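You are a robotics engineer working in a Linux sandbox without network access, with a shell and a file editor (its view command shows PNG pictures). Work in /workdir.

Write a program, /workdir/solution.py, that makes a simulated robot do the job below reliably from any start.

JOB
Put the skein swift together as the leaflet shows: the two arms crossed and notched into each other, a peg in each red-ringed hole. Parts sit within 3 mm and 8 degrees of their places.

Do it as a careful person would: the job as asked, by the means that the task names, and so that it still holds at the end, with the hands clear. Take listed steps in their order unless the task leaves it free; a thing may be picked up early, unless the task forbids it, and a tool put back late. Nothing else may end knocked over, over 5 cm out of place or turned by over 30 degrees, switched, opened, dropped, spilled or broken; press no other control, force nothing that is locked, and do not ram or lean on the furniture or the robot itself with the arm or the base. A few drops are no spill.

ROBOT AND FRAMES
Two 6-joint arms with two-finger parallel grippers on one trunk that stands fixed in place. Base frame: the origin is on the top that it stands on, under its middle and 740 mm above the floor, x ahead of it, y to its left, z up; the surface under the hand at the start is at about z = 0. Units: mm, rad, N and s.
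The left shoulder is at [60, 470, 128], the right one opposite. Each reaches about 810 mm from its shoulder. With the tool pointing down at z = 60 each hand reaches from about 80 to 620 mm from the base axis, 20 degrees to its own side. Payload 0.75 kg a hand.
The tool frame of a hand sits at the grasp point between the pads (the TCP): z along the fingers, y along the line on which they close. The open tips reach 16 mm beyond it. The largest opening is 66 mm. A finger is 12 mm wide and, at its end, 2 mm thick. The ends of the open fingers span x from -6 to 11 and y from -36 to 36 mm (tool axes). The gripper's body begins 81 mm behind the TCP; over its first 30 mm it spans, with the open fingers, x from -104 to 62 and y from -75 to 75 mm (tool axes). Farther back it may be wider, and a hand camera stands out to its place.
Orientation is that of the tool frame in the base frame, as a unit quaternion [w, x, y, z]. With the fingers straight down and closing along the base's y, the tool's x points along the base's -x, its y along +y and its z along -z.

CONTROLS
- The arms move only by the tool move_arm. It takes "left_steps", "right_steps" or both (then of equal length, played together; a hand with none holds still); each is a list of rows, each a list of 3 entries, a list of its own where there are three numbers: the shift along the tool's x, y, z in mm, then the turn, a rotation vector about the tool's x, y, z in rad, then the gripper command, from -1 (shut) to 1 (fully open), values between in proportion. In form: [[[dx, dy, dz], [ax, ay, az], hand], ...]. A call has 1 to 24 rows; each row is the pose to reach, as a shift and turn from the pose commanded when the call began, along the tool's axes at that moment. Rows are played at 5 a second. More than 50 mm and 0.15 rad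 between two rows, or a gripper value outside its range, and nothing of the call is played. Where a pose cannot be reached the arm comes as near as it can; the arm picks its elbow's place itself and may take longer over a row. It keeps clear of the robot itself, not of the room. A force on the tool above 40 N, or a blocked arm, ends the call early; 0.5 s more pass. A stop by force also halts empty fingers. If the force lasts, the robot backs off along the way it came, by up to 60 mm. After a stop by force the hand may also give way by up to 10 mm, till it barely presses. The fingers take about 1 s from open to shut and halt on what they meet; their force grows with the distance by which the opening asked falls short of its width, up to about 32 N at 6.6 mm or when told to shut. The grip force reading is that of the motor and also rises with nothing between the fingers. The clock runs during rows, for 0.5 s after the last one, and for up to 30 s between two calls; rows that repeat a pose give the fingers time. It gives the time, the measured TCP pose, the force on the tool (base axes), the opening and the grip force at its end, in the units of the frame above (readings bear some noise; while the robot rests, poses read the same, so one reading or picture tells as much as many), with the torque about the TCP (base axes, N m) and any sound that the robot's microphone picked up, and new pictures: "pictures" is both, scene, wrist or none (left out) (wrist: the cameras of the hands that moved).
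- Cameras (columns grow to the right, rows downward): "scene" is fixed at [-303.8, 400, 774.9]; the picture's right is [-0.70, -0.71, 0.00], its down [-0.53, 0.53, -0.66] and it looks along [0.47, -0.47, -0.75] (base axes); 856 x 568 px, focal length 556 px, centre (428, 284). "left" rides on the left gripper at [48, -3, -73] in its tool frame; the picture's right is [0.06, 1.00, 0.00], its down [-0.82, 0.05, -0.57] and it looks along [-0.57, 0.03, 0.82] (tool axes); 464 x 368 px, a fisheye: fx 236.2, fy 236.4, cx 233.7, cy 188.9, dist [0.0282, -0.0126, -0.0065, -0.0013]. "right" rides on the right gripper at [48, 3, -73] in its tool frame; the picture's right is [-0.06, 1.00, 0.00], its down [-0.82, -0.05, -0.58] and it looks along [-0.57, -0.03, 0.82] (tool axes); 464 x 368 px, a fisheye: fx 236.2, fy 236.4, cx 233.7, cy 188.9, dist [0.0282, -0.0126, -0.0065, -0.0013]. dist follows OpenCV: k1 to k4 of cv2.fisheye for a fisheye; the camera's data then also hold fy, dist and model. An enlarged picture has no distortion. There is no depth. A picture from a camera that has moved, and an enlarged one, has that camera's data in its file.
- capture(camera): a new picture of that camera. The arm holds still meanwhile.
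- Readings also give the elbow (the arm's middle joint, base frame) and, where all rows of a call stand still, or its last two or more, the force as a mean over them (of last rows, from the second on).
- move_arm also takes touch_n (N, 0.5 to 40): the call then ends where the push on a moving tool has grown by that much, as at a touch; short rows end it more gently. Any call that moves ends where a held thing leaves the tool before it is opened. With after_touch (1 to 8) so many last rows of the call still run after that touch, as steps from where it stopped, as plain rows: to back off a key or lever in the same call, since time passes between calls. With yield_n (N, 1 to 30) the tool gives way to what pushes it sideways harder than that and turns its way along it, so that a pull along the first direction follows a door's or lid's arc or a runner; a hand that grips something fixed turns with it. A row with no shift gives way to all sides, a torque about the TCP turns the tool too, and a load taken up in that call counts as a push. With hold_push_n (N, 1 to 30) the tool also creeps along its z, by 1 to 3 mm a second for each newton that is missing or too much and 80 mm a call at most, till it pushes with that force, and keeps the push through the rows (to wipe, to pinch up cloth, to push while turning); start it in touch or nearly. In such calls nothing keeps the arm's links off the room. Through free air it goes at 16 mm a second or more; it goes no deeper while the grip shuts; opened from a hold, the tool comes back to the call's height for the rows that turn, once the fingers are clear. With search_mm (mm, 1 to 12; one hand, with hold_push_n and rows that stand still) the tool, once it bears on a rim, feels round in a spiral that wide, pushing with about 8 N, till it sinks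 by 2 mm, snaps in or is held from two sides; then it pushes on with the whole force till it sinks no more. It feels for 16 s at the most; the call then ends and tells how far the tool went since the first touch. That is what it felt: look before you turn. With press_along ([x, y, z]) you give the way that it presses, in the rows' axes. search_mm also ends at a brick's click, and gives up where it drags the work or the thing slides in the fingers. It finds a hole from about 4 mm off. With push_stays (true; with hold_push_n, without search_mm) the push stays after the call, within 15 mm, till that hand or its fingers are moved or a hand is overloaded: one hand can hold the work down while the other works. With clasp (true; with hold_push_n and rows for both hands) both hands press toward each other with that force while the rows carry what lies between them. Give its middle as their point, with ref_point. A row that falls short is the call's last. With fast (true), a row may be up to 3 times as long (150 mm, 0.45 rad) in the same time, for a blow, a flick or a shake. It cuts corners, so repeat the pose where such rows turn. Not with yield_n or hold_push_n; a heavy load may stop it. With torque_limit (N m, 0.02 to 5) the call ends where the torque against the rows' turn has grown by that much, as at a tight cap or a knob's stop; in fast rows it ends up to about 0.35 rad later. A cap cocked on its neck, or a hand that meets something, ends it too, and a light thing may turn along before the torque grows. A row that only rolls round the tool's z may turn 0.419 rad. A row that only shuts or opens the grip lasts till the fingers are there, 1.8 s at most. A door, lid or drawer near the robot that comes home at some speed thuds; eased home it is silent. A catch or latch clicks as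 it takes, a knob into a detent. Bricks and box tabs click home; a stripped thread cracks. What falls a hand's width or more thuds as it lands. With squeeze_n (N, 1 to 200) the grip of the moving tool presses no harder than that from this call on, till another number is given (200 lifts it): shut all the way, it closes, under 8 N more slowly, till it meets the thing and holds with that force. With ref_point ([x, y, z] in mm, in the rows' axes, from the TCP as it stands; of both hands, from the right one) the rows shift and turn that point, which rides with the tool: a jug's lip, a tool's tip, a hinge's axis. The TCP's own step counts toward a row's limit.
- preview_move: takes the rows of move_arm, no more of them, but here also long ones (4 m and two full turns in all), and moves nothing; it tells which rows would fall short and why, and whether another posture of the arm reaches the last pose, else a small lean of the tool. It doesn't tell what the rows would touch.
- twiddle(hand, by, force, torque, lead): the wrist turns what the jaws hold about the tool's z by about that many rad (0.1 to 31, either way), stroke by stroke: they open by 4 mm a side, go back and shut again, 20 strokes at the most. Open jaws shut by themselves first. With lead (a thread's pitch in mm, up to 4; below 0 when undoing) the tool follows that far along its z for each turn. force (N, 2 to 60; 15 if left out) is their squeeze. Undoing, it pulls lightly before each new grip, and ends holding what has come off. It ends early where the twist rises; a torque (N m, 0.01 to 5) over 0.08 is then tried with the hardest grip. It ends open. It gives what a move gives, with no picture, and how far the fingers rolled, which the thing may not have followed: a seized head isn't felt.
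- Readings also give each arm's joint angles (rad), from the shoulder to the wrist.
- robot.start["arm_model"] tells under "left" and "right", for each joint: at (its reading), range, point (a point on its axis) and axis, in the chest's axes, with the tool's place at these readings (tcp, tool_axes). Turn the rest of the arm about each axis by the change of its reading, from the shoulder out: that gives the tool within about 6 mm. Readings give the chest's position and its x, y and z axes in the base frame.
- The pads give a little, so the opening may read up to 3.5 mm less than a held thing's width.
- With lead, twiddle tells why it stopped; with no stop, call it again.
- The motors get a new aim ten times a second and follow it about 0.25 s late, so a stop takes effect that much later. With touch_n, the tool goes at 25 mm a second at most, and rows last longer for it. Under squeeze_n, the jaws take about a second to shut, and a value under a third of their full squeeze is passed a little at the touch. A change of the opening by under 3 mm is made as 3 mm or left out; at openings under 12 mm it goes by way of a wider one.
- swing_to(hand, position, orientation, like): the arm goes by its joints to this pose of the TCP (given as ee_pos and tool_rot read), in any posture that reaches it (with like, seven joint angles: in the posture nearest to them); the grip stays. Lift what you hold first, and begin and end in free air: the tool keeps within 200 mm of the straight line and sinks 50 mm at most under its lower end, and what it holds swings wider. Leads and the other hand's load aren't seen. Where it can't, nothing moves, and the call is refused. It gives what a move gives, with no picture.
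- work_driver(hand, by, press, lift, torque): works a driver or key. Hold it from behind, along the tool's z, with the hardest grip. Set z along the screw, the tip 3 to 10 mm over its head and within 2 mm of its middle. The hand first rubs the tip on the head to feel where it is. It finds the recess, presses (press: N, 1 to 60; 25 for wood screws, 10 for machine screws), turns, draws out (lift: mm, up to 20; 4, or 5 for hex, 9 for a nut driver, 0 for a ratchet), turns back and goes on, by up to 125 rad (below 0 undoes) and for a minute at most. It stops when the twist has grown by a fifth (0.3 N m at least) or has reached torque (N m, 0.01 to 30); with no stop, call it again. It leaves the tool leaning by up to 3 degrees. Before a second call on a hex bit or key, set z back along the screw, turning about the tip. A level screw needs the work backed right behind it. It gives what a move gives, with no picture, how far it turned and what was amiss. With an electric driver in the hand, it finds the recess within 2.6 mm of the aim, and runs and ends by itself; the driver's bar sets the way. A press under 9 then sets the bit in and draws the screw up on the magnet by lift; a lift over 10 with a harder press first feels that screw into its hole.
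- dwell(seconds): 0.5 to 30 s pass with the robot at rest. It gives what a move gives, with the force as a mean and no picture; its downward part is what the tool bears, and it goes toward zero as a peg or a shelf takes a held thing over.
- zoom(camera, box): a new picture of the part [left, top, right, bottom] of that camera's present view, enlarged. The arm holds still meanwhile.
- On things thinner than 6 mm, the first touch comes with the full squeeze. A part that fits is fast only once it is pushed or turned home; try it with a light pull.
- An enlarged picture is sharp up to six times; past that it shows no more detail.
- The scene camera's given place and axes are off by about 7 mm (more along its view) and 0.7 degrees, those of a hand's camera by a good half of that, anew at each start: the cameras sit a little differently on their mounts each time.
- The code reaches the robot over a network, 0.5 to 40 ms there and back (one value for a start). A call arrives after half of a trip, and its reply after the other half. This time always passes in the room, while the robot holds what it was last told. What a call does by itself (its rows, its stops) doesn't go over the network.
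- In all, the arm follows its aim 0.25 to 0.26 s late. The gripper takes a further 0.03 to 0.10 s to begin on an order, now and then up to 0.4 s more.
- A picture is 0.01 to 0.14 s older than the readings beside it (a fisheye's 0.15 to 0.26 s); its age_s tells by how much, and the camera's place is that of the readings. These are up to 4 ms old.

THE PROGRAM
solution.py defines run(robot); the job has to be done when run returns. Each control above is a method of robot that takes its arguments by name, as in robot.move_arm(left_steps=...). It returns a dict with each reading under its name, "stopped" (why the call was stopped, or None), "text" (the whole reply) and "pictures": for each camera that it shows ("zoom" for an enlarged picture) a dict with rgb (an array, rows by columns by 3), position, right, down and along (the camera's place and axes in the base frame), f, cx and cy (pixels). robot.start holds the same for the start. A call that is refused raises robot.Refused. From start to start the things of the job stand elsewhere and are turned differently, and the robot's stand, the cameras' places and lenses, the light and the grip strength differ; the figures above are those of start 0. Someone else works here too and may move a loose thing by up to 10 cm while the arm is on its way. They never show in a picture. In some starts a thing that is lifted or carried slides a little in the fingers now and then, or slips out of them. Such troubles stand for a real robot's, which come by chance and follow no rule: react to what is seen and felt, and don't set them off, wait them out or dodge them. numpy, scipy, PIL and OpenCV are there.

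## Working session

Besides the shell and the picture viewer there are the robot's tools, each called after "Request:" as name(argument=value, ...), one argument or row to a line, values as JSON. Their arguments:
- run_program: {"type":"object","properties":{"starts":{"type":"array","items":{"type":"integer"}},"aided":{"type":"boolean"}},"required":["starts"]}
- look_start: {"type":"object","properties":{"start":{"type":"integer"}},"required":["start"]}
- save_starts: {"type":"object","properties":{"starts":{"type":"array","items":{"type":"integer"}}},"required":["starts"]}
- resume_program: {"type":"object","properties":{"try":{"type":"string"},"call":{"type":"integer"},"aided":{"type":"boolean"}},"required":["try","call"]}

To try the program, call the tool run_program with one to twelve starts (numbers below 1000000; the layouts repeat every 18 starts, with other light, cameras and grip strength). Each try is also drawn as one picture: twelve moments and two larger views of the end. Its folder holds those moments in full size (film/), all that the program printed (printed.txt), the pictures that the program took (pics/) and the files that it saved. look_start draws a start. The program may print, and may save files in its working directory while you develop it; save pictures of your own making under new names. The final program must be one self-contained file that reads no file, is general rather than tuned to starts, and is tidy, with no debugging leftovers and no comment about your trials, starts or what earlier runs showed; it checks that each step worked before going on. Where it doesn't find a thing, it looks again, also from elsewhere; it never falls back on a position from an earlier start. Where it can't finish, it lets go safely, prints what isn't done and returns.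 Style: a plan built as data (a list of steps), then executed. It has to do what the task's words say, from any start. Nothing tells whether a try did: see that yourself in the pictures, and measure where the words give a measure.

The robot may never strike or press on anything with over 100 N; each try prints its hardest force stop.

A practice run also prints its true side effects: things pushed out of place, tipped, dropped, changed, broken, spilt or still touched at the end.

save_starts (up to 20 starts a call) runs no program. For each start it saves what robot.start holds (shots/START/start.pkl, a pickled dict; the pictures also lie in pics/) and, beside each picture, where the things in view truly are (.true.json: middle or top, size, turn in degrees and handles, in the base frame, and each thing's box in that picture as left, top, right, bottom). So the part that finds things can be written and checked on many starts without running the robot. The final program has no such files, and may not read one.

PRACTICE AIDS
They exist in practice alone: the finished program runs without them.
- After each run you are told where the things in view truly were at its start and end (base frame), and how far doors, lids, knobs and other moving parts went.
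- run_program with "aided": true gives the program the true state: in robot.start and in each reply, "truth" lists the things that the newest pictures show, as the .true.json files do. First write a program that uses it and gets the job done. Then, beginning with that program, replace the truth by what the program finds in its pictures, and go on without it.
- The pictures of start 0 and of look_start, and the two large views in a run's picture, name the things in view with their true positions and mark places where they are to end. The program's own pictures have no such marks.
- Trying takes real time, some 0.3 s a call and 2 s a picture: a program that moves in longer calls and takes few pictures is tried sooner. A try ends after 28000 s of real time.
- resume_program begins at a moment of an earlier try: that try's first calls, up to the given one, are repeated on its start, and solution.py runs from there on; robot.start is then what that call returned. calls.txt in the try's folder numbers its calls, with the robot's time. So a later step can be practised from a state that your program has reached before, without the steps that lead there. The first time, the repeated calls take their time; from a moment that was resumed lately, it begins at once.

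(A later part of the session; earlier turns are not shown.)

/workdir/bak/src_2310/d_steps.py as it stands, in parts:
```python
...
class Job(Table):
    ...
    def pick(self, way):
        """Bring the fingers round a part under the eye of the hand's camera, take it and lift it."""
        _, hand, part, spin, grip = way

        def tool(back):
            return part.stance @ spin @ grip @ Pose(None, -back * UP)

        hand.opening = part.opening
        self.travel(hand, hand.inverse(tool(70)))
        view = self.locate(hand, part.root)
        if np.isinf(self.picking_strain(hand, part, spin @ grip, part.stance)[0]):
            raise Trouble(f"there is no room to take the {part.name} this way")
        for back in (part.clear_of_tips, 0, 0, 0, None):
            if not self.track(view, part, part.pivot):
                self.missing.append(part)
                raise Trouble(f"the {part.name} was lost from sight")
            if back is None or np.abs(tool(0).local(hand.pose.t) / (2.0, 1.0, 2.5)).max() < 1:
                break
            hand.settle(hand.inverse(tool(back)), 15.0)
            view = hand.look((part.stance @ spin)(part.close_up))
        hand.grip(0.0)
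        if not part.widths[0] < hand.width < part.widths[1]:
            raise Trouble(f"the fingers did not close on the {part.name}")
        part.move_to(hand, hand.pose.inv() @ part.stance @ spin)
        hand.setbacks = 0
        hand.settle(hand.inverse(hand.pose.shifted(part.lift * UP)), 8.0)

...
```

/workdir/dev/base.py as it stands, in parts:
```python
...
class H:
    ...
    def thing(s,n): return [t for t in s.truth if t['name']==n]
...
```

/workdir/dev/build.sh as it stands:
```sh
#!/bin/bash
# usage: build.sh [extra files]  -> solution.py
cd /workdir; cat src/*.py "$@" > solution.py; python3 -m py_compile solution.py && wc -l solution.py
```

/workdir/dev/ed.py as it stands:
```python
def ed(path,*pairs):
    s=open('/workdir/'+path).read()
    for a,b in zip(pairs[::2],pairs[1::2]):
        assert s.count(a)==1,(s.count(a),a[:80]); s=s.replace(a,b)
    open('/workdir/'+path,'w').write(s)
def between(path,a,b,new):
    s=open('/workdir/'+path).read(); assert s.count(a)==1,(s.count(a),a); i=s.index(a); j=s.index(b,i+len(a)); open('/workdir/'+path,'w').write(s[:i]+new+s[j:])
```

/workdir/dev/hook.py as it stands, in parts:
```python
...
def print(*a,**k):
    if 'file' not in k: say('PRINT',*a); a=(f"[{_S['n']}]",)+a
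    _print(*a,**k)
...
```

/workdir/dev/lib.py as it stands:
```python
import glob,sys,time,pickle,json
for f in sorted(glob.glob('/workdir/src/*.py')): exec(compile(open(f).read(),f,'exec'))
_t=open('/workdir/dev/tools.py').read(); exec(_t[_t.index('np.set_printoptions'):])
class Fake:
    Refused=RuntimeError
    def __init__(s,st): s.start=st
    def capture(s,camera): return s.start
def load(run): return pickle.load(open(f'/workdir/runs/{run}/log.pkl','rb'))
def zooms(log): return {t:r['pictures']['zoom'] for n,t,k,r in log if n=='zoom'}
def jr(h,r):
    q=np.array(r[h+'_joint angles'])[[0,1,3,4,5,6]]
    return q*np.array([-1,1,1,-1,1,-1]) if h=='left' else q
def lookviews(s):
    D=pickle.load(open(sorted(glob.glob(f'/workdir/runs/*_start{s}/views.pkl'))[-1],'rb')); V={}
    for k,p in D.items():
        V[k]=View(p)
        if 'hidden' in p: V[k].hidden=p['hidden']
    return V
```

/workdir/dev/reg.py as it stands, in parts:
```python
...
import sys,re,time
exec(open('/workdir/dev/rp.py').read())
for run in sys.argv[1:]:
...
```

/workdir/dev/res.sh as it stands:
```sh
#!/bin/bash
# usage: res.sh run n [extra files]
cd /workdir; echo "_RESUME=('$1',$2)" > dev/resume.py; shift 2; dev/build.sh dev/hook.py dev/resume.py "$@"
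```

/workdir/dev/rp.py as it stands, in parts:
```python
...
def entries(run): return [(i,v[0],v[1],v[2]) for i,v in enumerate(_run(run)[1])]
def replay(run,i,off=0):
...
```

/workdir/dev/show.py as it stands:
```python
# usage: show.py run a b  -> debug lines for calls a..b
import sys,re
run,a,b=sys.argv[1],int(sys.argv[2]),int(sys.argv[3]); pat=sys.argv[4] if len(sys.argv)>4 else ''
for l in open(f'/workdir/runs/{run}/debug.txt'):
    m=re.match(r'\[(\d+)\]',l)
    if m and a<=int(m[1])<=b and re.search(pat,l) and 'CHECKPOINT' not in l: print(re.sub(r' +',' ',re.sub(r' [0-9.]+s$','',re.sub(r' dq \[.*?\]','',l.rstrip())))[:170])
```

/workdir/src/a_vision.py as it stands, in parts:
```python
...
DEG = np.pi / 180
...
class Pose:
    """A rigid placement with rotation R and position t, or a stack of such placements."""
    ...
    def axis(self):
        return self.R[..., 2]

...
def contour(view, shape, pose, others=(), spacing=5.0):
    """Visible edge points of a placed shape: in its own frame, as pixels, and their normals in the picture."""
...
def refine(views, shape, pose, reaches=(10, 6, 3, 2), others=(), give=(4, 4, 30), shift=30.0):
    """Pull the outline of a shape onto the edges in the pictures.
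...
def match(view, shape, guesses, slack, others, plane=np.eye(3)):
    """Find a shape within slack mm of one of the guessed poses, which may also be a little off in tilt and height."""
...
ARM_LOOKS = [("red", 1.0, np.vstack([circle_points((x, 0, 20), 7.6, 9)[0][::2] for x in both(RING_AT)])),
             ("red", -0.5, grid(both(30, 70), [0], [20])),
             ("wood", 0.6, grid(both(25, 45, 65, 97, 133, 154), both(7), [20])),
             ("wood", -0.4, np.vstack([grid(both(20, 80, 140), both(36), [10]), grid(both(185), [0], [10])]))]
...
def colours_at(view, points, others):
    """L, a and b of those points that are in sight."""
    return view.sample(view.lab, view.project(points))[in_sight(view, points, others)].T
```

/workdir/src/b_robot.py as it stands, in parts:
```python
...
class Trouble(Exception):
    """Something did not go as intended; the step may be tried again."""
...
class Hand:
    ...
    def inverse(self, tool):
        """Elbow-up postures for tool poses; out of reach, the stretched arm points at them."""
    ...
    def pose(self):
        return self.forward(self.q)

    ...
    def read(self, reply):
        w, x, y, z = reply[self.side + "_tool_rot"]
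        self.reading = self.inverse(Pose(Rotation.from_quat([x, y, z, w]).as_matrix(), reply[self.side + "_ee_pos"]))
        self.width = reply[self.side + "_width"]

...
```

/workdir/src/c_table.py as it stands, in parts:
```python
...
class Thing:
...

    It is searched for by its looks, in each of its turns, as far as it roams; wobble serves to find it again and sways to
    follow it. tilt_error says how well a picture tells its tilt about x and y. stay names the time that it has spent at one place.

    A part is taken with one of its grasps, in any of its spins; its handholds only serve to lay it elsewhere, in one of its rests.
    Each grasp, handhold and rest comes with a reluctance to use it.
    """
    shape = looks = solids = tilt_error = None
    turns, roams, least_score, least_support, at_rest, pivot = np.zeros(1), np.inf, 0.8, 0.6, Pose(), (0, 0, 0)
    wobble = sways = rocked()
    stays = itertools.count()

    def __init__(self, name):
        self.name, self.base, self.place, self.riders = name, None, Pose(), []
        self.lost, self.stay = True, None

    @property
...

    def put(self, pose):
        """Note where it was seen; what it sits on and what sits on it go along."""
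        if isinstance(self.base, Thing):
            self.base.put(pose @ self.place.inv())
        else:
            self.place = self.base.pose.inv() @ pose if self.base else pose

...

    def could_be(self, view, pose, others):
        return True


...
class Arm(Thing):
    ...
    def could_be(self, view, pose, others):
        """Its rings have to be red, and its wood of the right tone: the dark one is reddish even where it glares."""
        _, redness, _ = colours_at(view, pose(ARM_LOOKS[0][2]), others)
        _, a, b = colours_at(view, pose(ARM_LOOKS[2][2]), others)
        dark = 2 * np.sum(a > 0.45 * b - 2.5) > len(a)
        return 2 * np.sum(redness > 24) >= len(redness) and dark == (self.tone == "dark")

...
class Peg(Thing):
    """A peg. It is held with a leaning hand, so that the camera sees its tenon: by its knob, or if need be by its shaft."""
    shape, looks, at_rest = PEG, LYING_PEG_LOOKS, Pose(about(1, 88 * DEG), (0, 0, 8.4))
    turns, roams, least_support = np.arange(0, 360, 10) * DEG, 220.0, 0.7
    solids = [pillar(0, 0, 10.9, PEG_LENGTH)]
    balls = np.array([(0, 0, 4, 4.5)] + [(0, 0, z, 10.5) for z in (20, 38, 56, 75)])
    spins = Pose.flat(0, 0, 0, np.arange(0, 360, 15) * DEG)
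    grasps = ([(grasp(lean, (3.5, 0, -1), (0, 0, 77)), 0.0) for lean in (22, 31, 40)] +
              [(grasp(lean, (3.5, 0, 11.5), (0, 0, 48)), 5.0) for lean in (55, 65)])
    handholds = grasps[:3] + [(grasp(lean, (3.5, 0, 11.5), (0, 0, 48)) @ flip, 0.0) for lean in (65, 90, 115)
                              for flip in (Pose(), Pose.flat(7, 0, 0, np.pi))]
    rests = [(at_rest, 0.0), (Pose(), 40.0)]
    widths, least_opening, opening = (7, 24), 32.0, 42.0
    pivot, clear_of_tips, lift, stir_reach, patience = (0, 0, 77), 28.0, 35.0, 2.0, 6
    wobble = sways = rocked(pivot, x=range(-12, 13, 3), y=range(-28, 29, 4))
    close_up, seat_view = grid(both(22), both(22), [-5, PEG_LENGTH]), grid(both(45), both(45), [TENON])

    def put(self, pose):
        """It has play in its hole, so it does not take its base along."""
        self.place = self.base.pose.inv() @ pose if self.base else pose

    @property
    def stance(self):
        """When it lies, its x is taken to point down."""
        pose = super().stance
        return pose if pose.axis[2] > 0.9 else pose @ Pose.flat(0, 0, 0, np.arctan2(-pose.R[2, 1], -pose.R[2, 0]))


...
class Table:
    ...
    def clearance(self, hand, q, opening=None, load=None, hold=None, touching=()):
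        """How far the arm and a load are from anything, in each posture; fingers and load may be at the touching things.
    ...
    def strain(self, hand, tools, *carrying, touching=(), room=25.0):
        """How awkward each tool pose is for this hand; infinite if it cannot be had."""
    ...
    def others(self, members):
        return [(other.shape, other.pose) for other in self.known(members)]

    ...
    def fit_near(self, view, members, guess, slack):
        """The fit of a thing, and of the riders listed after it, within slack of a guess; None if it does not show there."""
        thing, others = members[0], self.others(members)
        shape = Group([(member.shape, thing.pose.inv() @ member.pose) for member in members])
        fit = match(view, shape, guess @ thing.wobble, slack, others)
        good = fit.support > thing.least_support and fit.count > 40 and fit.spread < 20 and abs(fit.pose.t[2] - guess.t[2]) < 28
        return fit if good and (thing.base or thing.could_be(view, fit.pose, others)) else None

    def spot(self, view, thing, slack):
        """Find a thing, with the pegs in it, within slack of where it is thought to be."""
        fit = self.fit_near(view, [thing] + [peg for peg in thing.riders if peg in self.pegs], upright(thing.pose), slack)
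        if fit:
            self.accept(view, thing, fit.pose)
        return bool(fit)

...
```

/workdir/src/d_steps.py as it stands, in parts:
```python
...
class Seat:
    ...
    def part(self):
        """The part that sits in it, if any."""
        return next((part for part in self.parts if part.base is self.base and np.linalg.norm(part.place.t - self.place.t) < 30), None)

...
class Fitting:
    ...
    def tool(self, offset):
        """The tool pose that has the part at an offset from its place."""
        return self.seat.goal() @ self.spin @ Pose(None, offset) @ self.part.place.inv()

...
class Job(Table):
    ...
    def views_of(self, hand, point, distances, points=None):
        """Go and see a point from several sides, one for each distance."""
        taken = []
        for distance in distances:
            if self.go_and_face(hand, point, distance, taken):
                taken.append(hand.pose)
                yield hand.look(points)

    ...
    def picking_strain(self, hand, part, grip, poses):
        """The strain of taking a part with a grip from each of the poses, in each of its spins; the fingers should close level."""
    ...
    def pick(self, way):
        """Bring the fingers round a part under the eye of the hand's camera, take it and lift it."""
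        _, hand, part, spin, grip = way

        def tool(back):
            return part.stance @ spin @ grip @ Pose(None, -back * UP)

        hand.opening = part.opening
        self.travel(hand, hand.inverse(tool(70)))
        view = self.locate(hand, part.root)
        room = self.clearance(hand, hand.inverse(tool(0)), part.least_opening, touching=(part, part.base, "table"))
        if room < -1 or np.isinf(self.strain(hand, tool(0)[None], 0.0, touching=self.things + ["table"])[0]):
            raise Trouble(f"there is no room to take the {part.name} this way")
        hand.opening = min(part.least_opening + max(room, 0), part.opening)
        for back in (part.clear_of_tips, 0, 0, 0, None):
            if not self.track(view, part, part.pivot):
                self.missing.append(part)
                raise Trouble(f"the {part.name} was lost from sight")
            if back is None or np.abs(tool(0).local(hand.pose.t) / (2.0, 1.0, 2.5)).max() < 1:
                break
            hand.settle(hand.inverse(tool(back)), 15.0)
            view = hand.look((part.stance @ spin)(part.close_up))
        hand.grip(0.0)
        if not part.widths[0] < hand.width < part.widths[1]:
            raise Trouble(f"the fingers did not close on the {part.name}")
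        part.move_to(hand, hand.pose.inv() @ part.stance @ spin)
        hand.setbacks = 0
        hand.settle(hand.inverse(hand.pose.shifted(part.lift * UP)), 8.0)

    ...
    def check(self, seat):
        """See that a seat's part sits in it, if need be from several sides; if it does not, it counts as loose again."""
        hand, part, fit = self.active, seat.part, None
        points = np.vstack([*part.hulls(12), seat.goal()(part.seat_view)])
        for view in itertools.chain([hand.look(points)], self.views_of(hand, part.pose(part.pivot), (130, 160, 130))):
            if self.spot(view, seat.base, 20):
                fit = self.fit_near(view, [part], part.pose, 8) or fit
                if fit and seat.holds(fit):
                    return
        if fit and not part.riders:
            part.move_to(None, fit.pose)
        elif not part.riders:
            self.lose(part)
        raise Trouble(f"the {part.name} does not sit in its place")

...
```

```bash
cd /workdir; cat > /tmp/ed1.py <<'E'
exec(open('/workdir/dev/ed.py').read())
ed('src/d_steps.py',"""        room = self.clearance(hand, hand.inverse(tool(0)), part.least_opening, touching=(part, part.base, "table"))
        if room < -1 or np.isinf(self.strain(hand, tool(0)[None], 0.0, touching=self.things + ["table"])[0]):
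            raise Trouble(f"there is no room to take the {part.name} this way")
        hand.opening = min(part.least_opening + max(room, 0), part.opening)
""","""        if np.isinf(self.picking_strain(hand, part, spin @ grip, part.stance)[0]):
            raise Trouble(f"there is no room to take the {part.name} this way")
        room = self.clearance(hand, hand.inverse(tool(0)), part.least_opening, touching=(part, part.base, "table"))
        hand.opening = min(part.least_opening + room, part.opening)
""")
E
python3 /tmp/ed1.py; dev/res.sh 027_start6 49; (python3 dev/p1.py 0 1 2 3 4 5 6 7 8 > /tmp/pa.txt & python3 dev/p1.py 9 10 11 12 13 14 15 16 17 > /tmp/pb.txt; wait; cat /tmp/pa.txt /tmp/pb.txt)
```

```text
1893 solution.py
0  head 138 | l-12 0+1 | l-12 0+1 | r22 0+0 | r22 0+0 | r22 0+0 | r22 0+0 15.6s 
1  head 31 | l-12 0+1 | l-25 0+1 | r22 0+0 | r22 0+0 | r22 1+0 | r22 1+0 11.7s 
2  head 120 | r-25 0+1 TURN75 | r-25 0+1 | l22 0+0 | l22 1+0 | l31 1+0 | l22 1+0 12.9s NOLEAF
3  head 113 | l12 0+0 | l0 0+1 | r22 0+0 | r22 1+0 | r22 1+0 | r31 1+0 14.3s 
4  head 127 | l-12 0+1 | l-12 0+1 | r22 0+0 | r22 0+0 | r22 0+0 | r22 1+0 13.8s 
5  head 123 | l-12 0+1 | l-12 0+1 | r22 0+0 | r22 0+0 | r22 0+0 | r22 1+0 16.8s 
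6  head 58 | r-12 0+1 | r-12 0+1 | l22 0+0 | l22 0+0 | l22 1+0 | l22 1+0 12.6s NOLEAF
7  head 49 | l-12 0+0 | l12 0+0 | r22 0+0 | r22 0+0 | r31 0+0 | r31 0+1 18.9s 
8  head 110 | l25 1+1 | l-25 0+4 | r22 0+0 | r22 0+0 | r22 1+0 | r22 1+1 14.9s 
9  head 38 | l0 0+0 | l0 0+0 | r22 0+0 | r22 0+0 | r22 0+1 | r40 1+0 14.2s 
10  head 36 | l0 0+1 | l12 0+0 | r22 0+0 | r22 0+0 | r31 0+0 | r22 0+1 18.1s 
11  head 134 | l-12 0+1 | l-12 0+1 | r22 0+0 | r22 0+0 | r22 0+0 | r22 0+0 14.9s 
12  head 31 | l-12 0+1 | l-25 0+1 | r22 0+0 | r22 0+0 | r22 0+0 | r22 1+0 14.8s 
13  head 115 | r-25 0+2 TURN15 | r-25 0+2 | l31 0+0 | l31 0+0 | l31 0+0 TURN15 | l40 1+6 9.1s 
14  head 147 | l0 0+0 | l-25 0+1 | r22 0+0 | r22 0+0 | r22 0+1 | r40 1+1 14.7s 
15  head 124 | l-12 0+1 | l-12 0+1 | r22 0+0 | r22 0+0 | r22 1+0 | r22 1+0 11.5s 
16  head 36 | r0 0+0 | r-12 0+0 | l22 0+0 | l22 0+0 | l22 0+1 | l40 1+1 13.3s NOLEAF
17  head 29 | r-25 1+1 TURN-45 | r-25 1+2 | l22 0+0 | l31 0+0 | l40 1+1 | l40 1+2 9.1s 
```

Request:
resume_program(
  try="027_start6",
  call=49,
)

```text
start 6: the program ran to its end; ended at 463 s after 254 calls; force stops 0; side effects: none; picture: runs/028_start6/film.png
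truly, at the start (base frame, mm): swift foot middle [161.0, 65.0, 38.0], turned 53.0 degrees; dark arm middle [85.0, -197.0, 10.0], turned -180.0 degrees; pale arm middle [83.0, -306.0, 10.0], turned -170.0 degrees; swift peg middle [200.0, 282.0, 54.0], turned 114.0 degrees; swift peg middle [136.0, 254.0, 54.0], turned 114.0 degrees; swift peg middle [175.0, 337.0, 54.0], turned 114.0 degrees; swift peg middle [111.0, 309.0, 54.0], turned 114.0 degrees; peg block middle [156.0, 295.0, 12.0], turned 114.0 degrees
truly, at the end (base frame, mm): swift foot middle [161.0, 65.0, 38.0], turned 53.0 degrees; dark arm middle [161.0, 65.0, 52.0], turned -123.0 degrees; pale arm middle [161.0, 65.0, 52.0], turned 147.0 degrees; swift peg middle [223.0, 162.0, 92.0], turned 102.0 degrees; swift peg middle [65.0, 127.0, 92.0], turned 70.0 degrees; swift peg middle [99.0, -31.0, 92.0], turned 155.0 degrees; swift peg middle [258.0, 2.0, 91.0], turned 12.0 degrees; peg block middle [155.0, 295.0, 12.0], turned 114.0 degrees
[303] The swift is put together.
[303] robot time 462.6 cpu 47
```

```bash
cd /workdir; dev/build.sh dev/hook.py; grep -c "_RESUME=('" solution.py; cat dev/st.py | head -30
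```

```text
1892 solution.py
0
# usage: st.py runprefix -> one line per try: landings (miss after the plunge) and what followed
import sys,re,glob,numpy as np
for r in sorted(glob.glob(f'/workdir/runs/{sys.argv[1]}_start*'),key=lambda x:int(x.split('start')[1])):
    o='';seq=[];last=None;stirs=0;land=None
    for l in open(r+'/debug.txt'):
        if '] choose ' in l: o+=' | '+re.search(r'choose (.)\w+ (\w)',l)[1]+':'
        m=re.search(r'MISS \[(.*?)\]',l)
        if m: last=np.array(m[1].split(),float)
        if '] stir' in l:
            if not stirs: land=last
            stirs+=1
        m=re.search(r'\] enter (\w)',l)
        if m:
            L=land if stirs else last; o+=f" {np.hypot(*L[:2]):.1f}{'s'*stirs}{'+' if m[1]=='T' else '-'}"; stirs=0
        m=re.search(r'\] lower (\w)',l)
        if m: o+=('L'*stirs)+('' if m[1]=='T' else 'X'); stirs=0
        if '] holds False' in l: o+='?'
    print(r.split('start')[1],o)
```

Request:
run_program(
  starts=[54,55,56,57,58,59],
)

```text
start 54: the program ran to its end; ended at 445 s after 304 calls; force stops 0; side effects: none; picture: runs/029_start54/film.png
truly, at the start (base frame, mm): swift foot middle [199.0, -78.0, 38.0], turned -97.0 degrees; dark arm middle [116.0, 156.0, 10.0], turned 0.0 degrees; pale arm middle [122.0, 259.0, 10.0], turned 9.0 degrees; swift peg middle [197.0, -217.0, 54.0], turned -93.0 degrees; swift peg middle [267.0, -220.0, 54.0], turned -93.0 degrees; swift peg middle [194.0, -277.0, 54.0], turned -93.0 degrees; swift peg middle [264.0, -280.0, 54.0], turned -93.0 degrees; swift leaflet middle [476.0, 14.0, 133.0], turned -72.0 degrees; peg block middle [230.0, -248.0, 12.0], turned -93.0 degrees
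truly, at the end (base frame, mm): swift foot middle [199.0, -78.0, 38.0], turned -97.0 degrees; dark arm middle [199.0, -78.0, 52.0], turned 138.0 degrees; pale arm middle [200.0, -77.0, 52.0], turned 48.0 degrees; swift peg middle [285.0, -154.0, 92.0], turned -79.0 degrees; swift peg middle [113.0, -1.0, 92.0], turned -58.0 degrees; swift peg middle [276.0, 9.0, 91.0], turned -85.0 degrees; swift peg middle [123.0, -163.0, 92.0], turned -117.0 degrees; peg block middle [230.0, -248.0, 12.0], turned -93.0 degrees
[259] look over the swift: the peg 1 does not sit in its place
[264] put peg 4 of 4 in a red-ringed hole: the peg 1 is not where it was
[304] The swift is put together.
[304] robot time 445.4 cpu 68

start 55: the program ran to its end; ended at 403 s after 270 calls; force stops 0; side effects: none; picture: runs/029_start55/film.png
truly, at the start (base frame, mm): swift foot middle [182.0, -50.0, 38.0], turned -104.0 degrees; dark arm middle [175.0, 104.0, 10.0], turned -6.0 degrees; pale arm middle [196.0, 242.0, 10.0], turned -20.0 degrees; swift peg middle [211.0, -318.0, 54.0], turned -60.0 degrees; swift peg middle [271.0, -283.0, 54.0], turned -60.0 degrees; swift peg middle [241.0, -370.0, 54.0], turned -60.0 degrees; swift peg middle [301.0, -335.0, 54.0], turned -60.0 degrees; peg block middle [256.0, -327.0, 12.0], turned -60.0 degrees
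truly, at the end (base frame, mm): swift foot middle [182.0, -50.0, 38.0], turned -104.0 degrees; dark arm middle [181.0, -50.0, 52.0], turned 31.0 degrees; pale arm middle [182.0, -50.0, 52.0], turned 121.0 degrees; swift peg middle [122.0, 48.0, 92.0], turned 39.0 degrees; swift peg middle [83.0, -110.0, 92.0], turned -27.0 degrees; swift peg middle [279.0, 10.0, 92.0], turned 20.0 degrees; swift peg middle [242.0, -149.0, 91.0], turned -59.0 degrees; peg block middle [256.0, -326.0, 12.0], turned -60.0 degrees
[270] The swift is put together.
[270] robot time 403.2 cpu 51

start 56: the program ran to its end; ended at 463 s after 293 calls; force stops 0; side effects: none; picture: runs/029_start56/film.png
truly, at the start (base frame, mm): swift foot middle [77.0, 156.0, 38.0], turned 90.0 degrees; dark arm middle [122.0, -100.0, 10.0], turned -171.0 degrees; pale arm middle [53.0, -248.0, 10.0], turned 166.0 degrees; swift peg middle [234.0, 326.0, 54.0], turned 112.0 degrees; swift peg middle [169.0, 300.0, 54.0], turned 112.0 degrees; swift peg middle [212.0, 382.0, 54.0], turned 112.0 degrees; swift peg middle [147.0, 356.0, 54.0], turned 112.0 degrees; peg block middle [190.0, 341.0, 12.0], turned 112.0 degrees
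truly, at the end (base frame, mm): swift foot middle [77.0, 156.0, 38.0], turned 90.0 degrees; dark arm middle [77.0, 156.0, 52.0], turned 22.0 degrees; pale arm middle [77.0, 157.0, 52.0], turned -67.0 degrees; swift peg middle [184.0, 200.0, 92.0], turned 128.0 degrees; swift peg middle [32.0, 263.0, 91.0], turned 146.0 degrees; swift peg middle [122.0, 51.0, 92.0], turned 172.0 degrees; swift peg middle [-30.0, 113.0, 92.0], turned 22.0 degrees; peg block middle [191.0, 339.0, 12.0], turned 112.0 degrees
[293] The swift is put together.
[293] robot time 462.6 cpu 56

start 57: the program ran to its end; ended at 393 s after 277 calls; force stops 0; side effects: none; picture: runs/029_start57/film.png
truly, at the start (base frame, mm): swift foot middle [182.0, -39.0, 38.0], turned -77.0 degrees; dark arm middle [251.0, 136.0, 10.0], turned -23.0 degrees; pale arm middle [145.0, 289.0, 10.0], turned -12.0 degrees; swift peg middle [70.0, -261.0, 54.0], turned -62.0 degrees; swift peg middle [132.0, -228.0, 54.0], turned -62.0 degrees; swift peg middle [98.0, -314.0, 54.0], turned -62.0 degrees; swift peg middle [160.0, -281.0, 54.0], turned -62.0 degrees; swift leaflet middle [465.0, -185.0, 133.0], turned -95.0 degrees; peg block middle [115.0, -271.0, 12.0], turned -62.0 degrees
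truly, at the end (base frame, mm): swift foot middle [182.0, -39.0, 38.0], turned -77.0 degrees; dark arm middle [182.0, -39.0, 52.0], turned -67.0 degrees; pale arm middle [182.0, -39.0, 52.0], turned 23.0 degrees; swift peg middle [288.0, 6.0, 91.0], turned -125.0 degrees; swift peg middle [76.0, -83.0, 92.0], turned -65.0 degrees; swift peg middle [137.0, 67.0, 92.0], turned 173.0 degrees; swift peg middle [227.0, -145.0, 92.0], turned -98.0 degrees; swift leaflet middle [465.0, -185.0, 133.0], turned -95.0 degrees
[277] The swift is put together.
[277] robot time 392.8 cpu 52

start 58: the program ran to its end; ended at 384 s after 248 calls; force stops 0; side effects: none; picture: runs/029_start58/film.png
truly, at the start (base frame, mm): swift foot middle [182.0, -71.0, 38.0], turned -53.0 degrees; dark arm middle [129.0, 177.0, 10.0], turned 12.0 degrees; pale arm middle [148.0, 309.0, 10.0], turned 13.0 degrees; swift peg middle [155.0, -254.0, 54.0], turned -72.0 degrees; swift peg middle [221.0, -232.0, 54.0], turned -72.0 degrees; swift peg middle [173.0, -311.0, 54.0], turned -72.0 degrees; swift peg middle [240.0, -289.0, 54.0], turned -72.0 degrees; swift leaflet middle [527.0, -58.0, 133.0], turned -89.0 degrees; peg block middle [197.0, -272.0, 12.0], turned -72.0 degrees
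truly, at the end (base frame, mm): swift foot middle [182.0, -71.0, 38.0], turned -53.0 degrees; dark arm middle [182.0, -71.0, 52.0], turned 129.0 degrees; pale arm middle [182.0, -70.0, 52.0], turned 39.0 degrees; swift peg middle [109.0, 19.0, 92.0], turned -51.0 degrees; swift peg middle [255.0, -160.0, 92.0], turned -84.0 degrees; swift peg middle [272.0, 3.0, 91.0], turned 169.0 degrees; swift peg middle [93.0, -143.0, 92.0], turned -40.0 degrees; peg block middle [197.0, -272.0, 12.0], turned -72.0 degrees
[27] put the dark arm on the foot's pin: the dark arm is not where it was
[248] The swift is put together.
[248] robot time 383.9 cpu 56

start 59: the program ran to its end; ended at 397 s after 263 calls; force stops 0; side effects: none; picture: runs/029_start59/film.png
truly, at the start (base frame, mm): swift foot middle [166.0, -55.0, 38.0], turned -107.0 degrees; dark arm middle [257.0, 132.0, 10.0], turned -4.0 degrees; pale arm middle [202.0, 267.0, 10.0], turned -11.0 degrees; swift peg middle [49.0, -201.0, 54.0], turned -119.0 degrees; swift peg middle [110.0, -234.0, 54.0], turned -119.0 degrees; swift peg middle [20.0, -253.0, 54.0], turned -119.0 degrees; swift peg middle [82.0, -287.0, 54.0], turned -119.0 degrees; swift leaflet middle [412.0, -163.0, 133.0], turned -103.0 degrees; peg block middle [65.0, -244.0, 12.0], turned -119.0 degrees
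truly, at the end (base frame, mm): swift foot middle [166.0, -55.0, 38.0], turned -107.0 degrees; dark arm middle [166.0, -55.0, 52.0], turned 31.0 degrees; pale arm middle [166.0, -54.0, 52.0], turned 121.0 degrees; swift peg middle [225.0, -153.0, 92.0], turned -153.0 degrees; swift peg middle [67.0, -114.0, 92.0], turned -105.0 degrees; swift peg middle [264.0, 4.0, 92.0], turned -103.0 degrees; swift peg middle [107.0, 45.0, 91.0], turned -14.0 degrees; swift leaflet middle [412.0, -163.0, 133.0], turned -103.0 degrees
[263] The swift is put together.
[263] robot time 397.3 cpu 55
```

```bash
cd /workdir; python3 dev/st.py 029; python3 dev/show.py 029_start54 240 304 'spot|holds|search|track|seek|choose|PRINT|grip|lower|enter' | cut -c1-190 | head -70
```

```text
54  | l: 1.7+ | l: 1.1+ | r: 1.6s+ | r: 0.5+ | r: 0.0+ | r: 0.9+ | r: | r: 0.5+
55  | l: 0.3+ | l: 0.2+ | r: 0.8+ | r: 1.4s+ | r: 0.6+ | r: 0.6s+
56  | l: 1.0+ | r: 3.9sssss- 0.9s+ | l: 1.0s+ | l: 1.1+ | l: 1.3+ | l: 1.9s+
57  | l: 1.5+ | l: 1.3s+ | r: 2.5s+ | r: 0.7+ | r: 1.5ss+ | r: 0.3+
58  | l: | l: 1.1+ | l: 0.6+ | r: 1.8ss+ | r: 0.7+ | r: 0.6+ | r: 1.1+
59  | l: 1.3+ | l: 1.4+ | r: 0.3s+ | r: 1.3s+ | r: 0.1+ | r: 2.1s+
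[241] track peg 2 ok s0.88 n64 e0.88 [278.8 6.7 46.2] yaw62.3 ax[0.3 0.5] d[-0.4 -0.3 0.3]
[241] track pale arm ok s0.90 n176 e0.96 [200.9 -77.8 42.2] yaw47.4 ax[1.5 1.1] d[ 0.1 -0.2 0.3]
[241] lower True
[242] grip right (42.0,) width 41.6
[245] spot pale arm ok s0.83 n327 e0.40 [200.9 -77.9 41.9] yaw47.7 ax[ 0.3 -0.1] d[ 0. -0.1 -0.4]
[245] holds True miss [-0.2 -0.1 0.7] tilt 0.5 s0.88 e0.5
[247] spot foot ok s0.88 n57 e1.22 [199.4 -77.4 0.2] yaw-42.2 ax[ 0.2 -0.2] d[-1.3 0.5 0.4]
[247] holds True miss [ 0.7 -0.1 -0.3] tilt 0.4 s0.98 e1.3
[248] spot dark arm ok s0.95 n197 e0.78 [200.4 -77.7 43.1] yaw137.9 ax[-0.2 -0.3] d[ 0.9 -0.2 0.9]
[248] holds True miss [ 0.4 0.4 -0.8] tilt 0.6 s0.98 e0.4
[249] spot dark arm ok s0.97 n260 e0.52 [200.5 -77.6 42.9] yaw137.9 ax[-0. -0.3] d[ 0.1 0.1 -0.3]
[249] holds True miss [-0. 0.1 0.7] tilt 0.6 s0.97 e0.8
[250] spot dark arm ok s0.98 n117 e1.43 [200.3 -77.6 42.9] yaw137.8 ax[-0.1 -0.2] d[-0.2 0. 0.1]
[252] spot dark arm ok s0.95 n167 e0.96 [200.7 -77.9 40.4] yaw138.0 ax[ 0.1 -0. ] d[ 0.4 -0.3 -2.5]
[252] holds True miss [-0.1 -0.2 1.3] tilt 0.8 s0.96 e1.5
[253] spot pale arm ok s0.97 n147 e1.28 [202.1 -78.6 38.7] yaw48.0 ax[-0.5 -0.8] d[ 1.4 -0.7 -1.7]
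[255] spot pale arm ok s0.81 n252 e0.56 [200.6 -78.1 41.2] yaw47.7 ax[0.1 0.1] d[-1.5 0.5 2.6]
[257] spot pale arm ok s0.89 n227 e0.80 [200.3 -78.2 40.7] yaw47.8 ax[0.4 0.1] d[-0.3 -0.1 -0.6]
[259] spot pale arm ok s0.86 n247 e0.54 [200.3 -78. 41. ] yaw47.8 ax[0.5 0.1] d[-0. 0.2 0.3]
[259] PRINT look over the swift: the peg 1 does not sit in its place
[260] grip right (48.0,) width 47.5
[262] search peg 1 FAIL 
[262] search_block peg 1 ok s0.81 n31 e3.30 [ 122. -163. 52.] yaw47.8 ax[0.3 0.6] 
[262] seek peg 1 True
[262] choose right peg 1 seat 4 pick 0.0 total 0.0 lean 22 at [ 3.6 0. 77.4]
[264] spot peg 1 FAIL s0.64 n83 e1.09 
[264] PRINT put peg 4 of 4 in a red-ringed hole: the peg 1 is not where it was
[265] grip right (48.0,) width 47.5
[267] search peg 1 FAIL 
[267] search_block peg 1 ok s0.76 n46 e3.41 [ 123. -163.3 51.8] yaw47.8 ax[ 0.2 -0.8] d[ 1. -0.3 -0.2]
[267] seek peg 1 True
[267] choose right peg 1 seat 4 pick 0.3 total 0.5 lean 22 at [ 3.6 0. 77.4]
[269] spot peg 1 ok s0.89 n82 e0.84 [ 123.8 -162.7 51.5] yaw47.9 ax[ 0.5 -0.6] d[ 0.8 0.6 -0.3]
[269] track peg 1 ok s0.89 n82 e0.82 [ 123.8 -162.7 51.5] yaw47.9 ax[ 0.5 -0.6] d[ 0. -0. -0.]
[271] track peg 1 ok s0.91 n140 e0.28 [ 124. -162.7 50.9] yaw47.9 ax[ 0.4 -0.5] d[ 0.3 0. -0.5]
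[273] track peg 1 ok s0.89 n137 e0.24 [ 124. -162.9 50.3] yaw47.9 ax[ 0.4 -0.5] d[ 0. -0.2 -0.6]
[274] grip right (0.0,) width 18.6
[276] track5 peg 1 ok s0.86 n112 e0.30 [ 124.5 -163.5 86.9] yaw107.7 ax[-1.2 -0.6] d[-0.2 0.1 0.4]
[280] track5 peg 1 ok s0.92 n110 e0.30 [ 137.3 -197.5 86.9] yaw47.4 ax[-0.2 0.1] d[-0.1 -0. 0.2]
[281] spot pale arm ok s0.92 n229 e0.40 [200.9 -78.5 41.1] yaw47.8 ax[0.4 0.2] d[ 0.5 -0.5 0. ]
[283] track peg 1 ok s0.79 n90 e0.46 [ 123.7 -163.7 76.7] yaw47.5 ax[-0.2 0.2] d[ 0.1 0. -0.2]
[283] track pale arm ok s0.99 n181 e0.59 [200.5 -78.8 40.6] yaw47.8 ax[0.4 0.1] d[-0.3 -0.2 -0.5]
[285] track peg 1 ok s0.72 n90 e0.45 [ 121.9 -163.6 69.7] yaw47.4 ax[ 0.1 -0.1] d[ 0. -0. -0.1]
[285] track pale arm ok s0.98 n172 e0.56 [201.1 -78.8 40.7] yaw47.7 ax[0.5 0.1] d[ 0.6 -0.1 0.1]
[290] track5 peg 1 ok s0.73 n84 e0.51 [ 123.9 -164.6 56.8] yaw47.1 ax[0.5 2.3] d[-0.5 -0.5 -0.1]
[290] track pale arm ok s0.93 n127 e0.57 [201.1 -79.2 40.3] yaw47.7 ax[0.7 0.2] d[-0. -0.4 -0.4]
[290] enter True
[292] track peg 1 ok s0.79 n66 e0.90 [ 123.7 -164.4 46.6] yaw47.8 ax[0.4 0.6] d[-0.6 -0.7 0.1]
[292] track pale arm ok s0.97 n120 e1.07 [201.2 -79.1 41.7] yaw47.7 ax[-0.5 -1.3] d[0.1 0. 1.4]
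[292] lower True
[293] grip right (42.0,) width 42.4
[296] spot pale arm ok s0.86 n233 e0.62 [199.8 -78.5 42.2] yaw48.0 ax[-0. 0.2] d[-1.4 0.7 0.4]
[296] holds True miss [-0.5 -0.1 0.9] tilt 0.2 s0.74 e0.7
[298] spot foot ok s0.75 n57 e1.44 [199. -77.9 -1.1] yaw-42.0 ax[0.1 0.2] d[-0.9 0.8 -1.3]
[298] holds True miss [ 0.2 -0.9 0.7] tilt 0.3 s0.93 e0.6
[299] spot dark arm ok s0.94 n363 e0.27 [199.2 -78.6 41.5] yaw138.0 ax[ 0.2 -0.1] d[ 0.2 -0.9 0.7]
[299] holds True miss [ 0.7 0.3 -0.7] tilt 0.3 s0.98 e0.6
[300] spot dark arm ok s0.99 n372 e0.59 [199.5 -78.8 41. ] yaw138.0 ax[0.2 0.1] d[ 0.3 -0.2 -0.5]
[300] holds True miss [0.2 0.1 0.1] tilt 0.3 s1.00 e1.1
[301] spot dark arm ok s0.97 n347 e0.43 [199.2 -78.5 41.3] yaw138.0 ax[0.2 0.1] d[-0.3 0.2 0.3]
[301] holds True miss [-0.1 -0.5 1.2] tilt 0.6 s0.98 e0.7
[302] spot pale arm ok s0.76 n193 e0.52 [199.8 -78.4 41.1] yaw48.0 ax[0.3 0.3] d[ 0.6 0.1 -0.3]
[302] holds True miss [-0.5 -0. 2.2] tilt 0.4 s0.83 e0.7
[303] spot pale arm ok s0.84 n503 e0.43 [199.4 -78.6 40.6] yaw47.9 ax[-0. -0.1] d[-0.3 -0.2 -0.5]
[303] holds True miss [-0.3 -0.4 0.8] tilt 0.6 s0.90 e0.8
[304] PRINT The swift is put together.
[304] PRINT robot time 445.4 cpu 68
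```

```bash
cd /workdir; cat > /tmp/c1.py <<'E'
exec(open('/workdir/dev/rp.py').read())
run='029_start54'; E=entries(run); ims=[]
for i,n,name,tn in E:
    if n in (250,253,255,257,259,264) and name=='spot':
        J,v,t=replay(run,i); J.spot(v,t,20)
        peg=J.pegs[0] if n>250 else [s.part for s in J.rings][0]
        fit=match(v,peg.shape,peg.pose@peg.wobble,8,J.others([peg]))
        f2=refine([v],peg.shape,peg.pose,(12,6,3,2),J.others([peg]),(2,2,3),4.0)
        print(n,peg.name,f"match s{fit.support:.2f} n{fit.count} e{fit.spread:.1f} d{fit.pose.t-peg.pose.t}  refine s{f2.support:.2f} n{f2.count} e{f2.spread:.1f} d{f2.pose.t-peg.pose.t} {f2.pose.axis[:2]/DEG}")
        im=v.rgb[...,::-1].copy()
        for u,w in contour(v,peg.shape,fit.pose,J.others([peg]))[1]: cv2.circle(im,(int(u*16),int(w*16)),12,(255,255,0),-1,cv2.LINE_AA,4)
        c=np.zeros((380,470,3),np.uint8); im=im[:380,:470]; c[:im.shape[0],:im.shape[1]]=im; ims.append(c)
cv2.imwrite('v/a.png',np.vstack([np.hstack(ims[:3]),np.hstack(ims[3:6])]))
E
python3 /tmp/c1.py
```

```text
250 peg 4 match s0.00 n0 einf d[30.37 24.12 10.63]  refine s0.00 n0 einf d[0. 0. 0.] [-0.12 -0.17]
253 peg 1 match s0.00 n0 einf d[22.89 31.13 11.13]  refine s0.00 n0 einf d[0. 0. 0.] [-0.52 -0.78]
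255 peg 1 match s0.72 n36 e2.5 d[-0.04 -0.14  1.38]  refine s0.72 n36 e2.2 d[-0.05 -0.11  0.86] [ 0.32 -0.03]
257 peg 1 match s0.56 n41 e5.6 d[-3.74 -4.08  6.56]  refine s0.68 n38 e3.3 d[0.11 0.28 0.09] [ 0.18 -0.1 ]
259 peg 1 match s0.78 n36 e2.3 d[-0.37  0.16  1.66]  refine s0.78 n36 e2.1 d[-0.32  0.13  1.07] [0.55 0.35]
264 peg 1 match s0.88 n81 e1.0 d[0. 0. 0.]  refine s0.88 n81 e0.9 d[ 0. -0.  0.] [ 0.1  -0.19]
```

View /workdir/v/a.png

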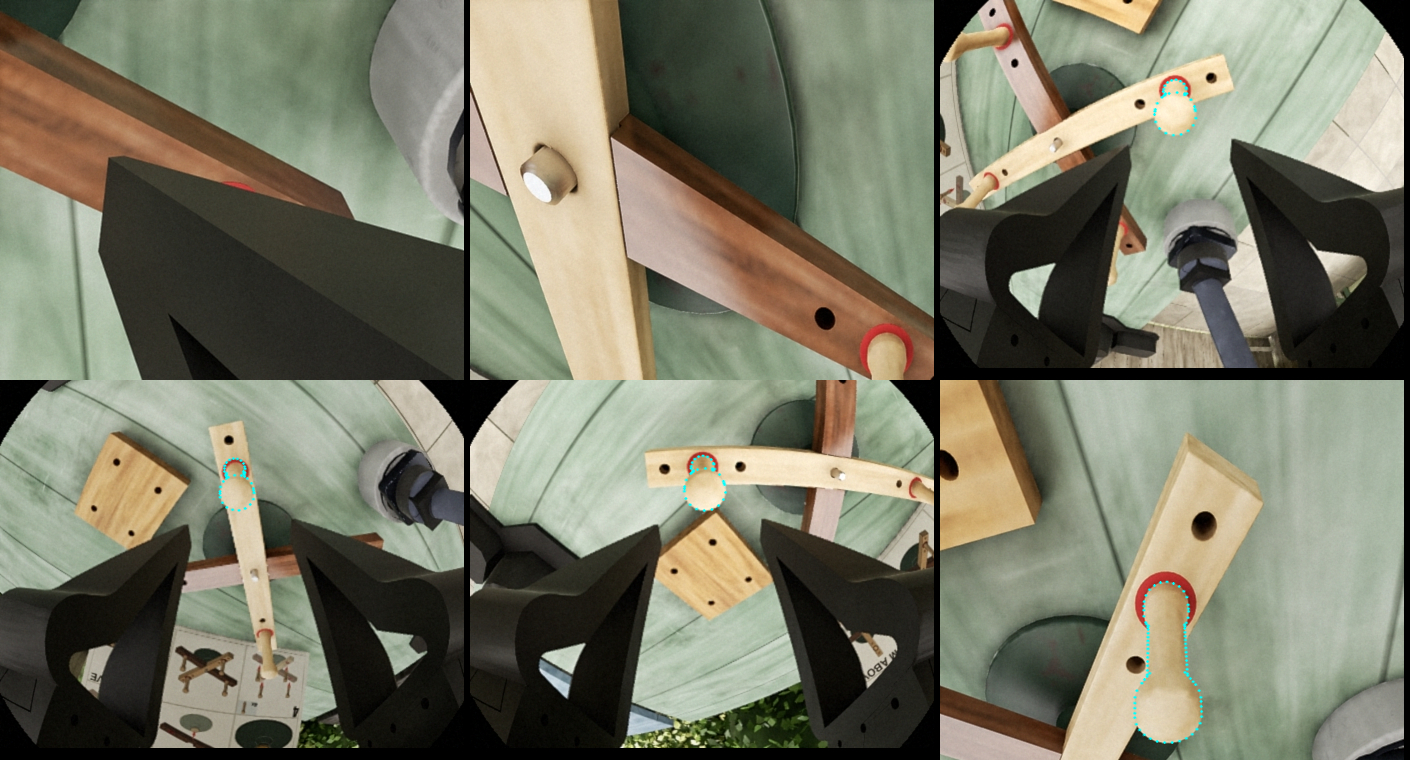

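```bash
cd /workdir; cat > /tmp/ed1.py <<'E'
exec(open('/workdir/dev/ed.py').read())
ed('src/d_steps.py',"self.views_of(hand, part.pose(part.pivot), (130, 160, 130))):","self.views_of(hand, part.pose(part.pivot), (130, 160, 130), points)):")
ed('src/c_table.py',"""        good = fit.support > thing.least_support and fit.count > 40 and fit.spread < 20 and abs(fit.pose.t[2] - guess.t[2]) < 28
        return fit if good and (thing.base or thing.could_be(view, fit.pose, others)) else None
""","""        good = fit.support > 0.6 and fit.count > 40 and fit.spread < 20 and abs(fit.pose.t[2] - guess.t[2]) < 28
        return fit if good and (thing.base or thing.could_be(view, fit, others)) else None
""",
"""    def could_be(self, view, pose, others):
        return True
""","""    def could_be(self, view, fit, others):
        return True
""",
"""    def could_be(self, view, pose, others):
        \"\"\"Its rings""","""    def could_be(self, view, fit, others):
        \"\"\"Its rings""",
"colours_at(view, pose(ARM_LOOKS[0][2]), others)","colours_at(view, fit.pose(ARM_LOOKS[0][2]), others)",
"colours_at(view, pose(ARM_LOOKS[2][2]), others)","colours_at(view, fit.pose(ARM_LOOKS[2][2]), others)",
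"    turns, roams, least_score, least_support, at_rest, pivot = np.zeros(1), np.inf, 0.8, 0.6, Pose(), (0, 0, 0)","    turns, roams, least_score, at_rest, pivot = np.zeros(1), np.inf, 0.8, Pose(), (0, 0, 0)",
"    turns, roams, least_support = np.arange(0, 360, 10) * DEG, 220.0, 0.7","    turns, roams = np.arange(0, 360, 10) * DEG, 220.0",
"""    def put(self, pose):
        \"\"\"It has play""","""    def could_be(self, view, fit, others):
        \"\"\"Much of its outline has to show, as it is small and plain.\"\"\"
        return fit.support > 0.7

    def put(self, pose):
        \"\"\"It has play""")
E
python3 /tmp/ed1.py; grep -n "least_support" src/*.py dev/*.py; dev/build.sh dev/hook.py
```

```text
1896 solution.py
```

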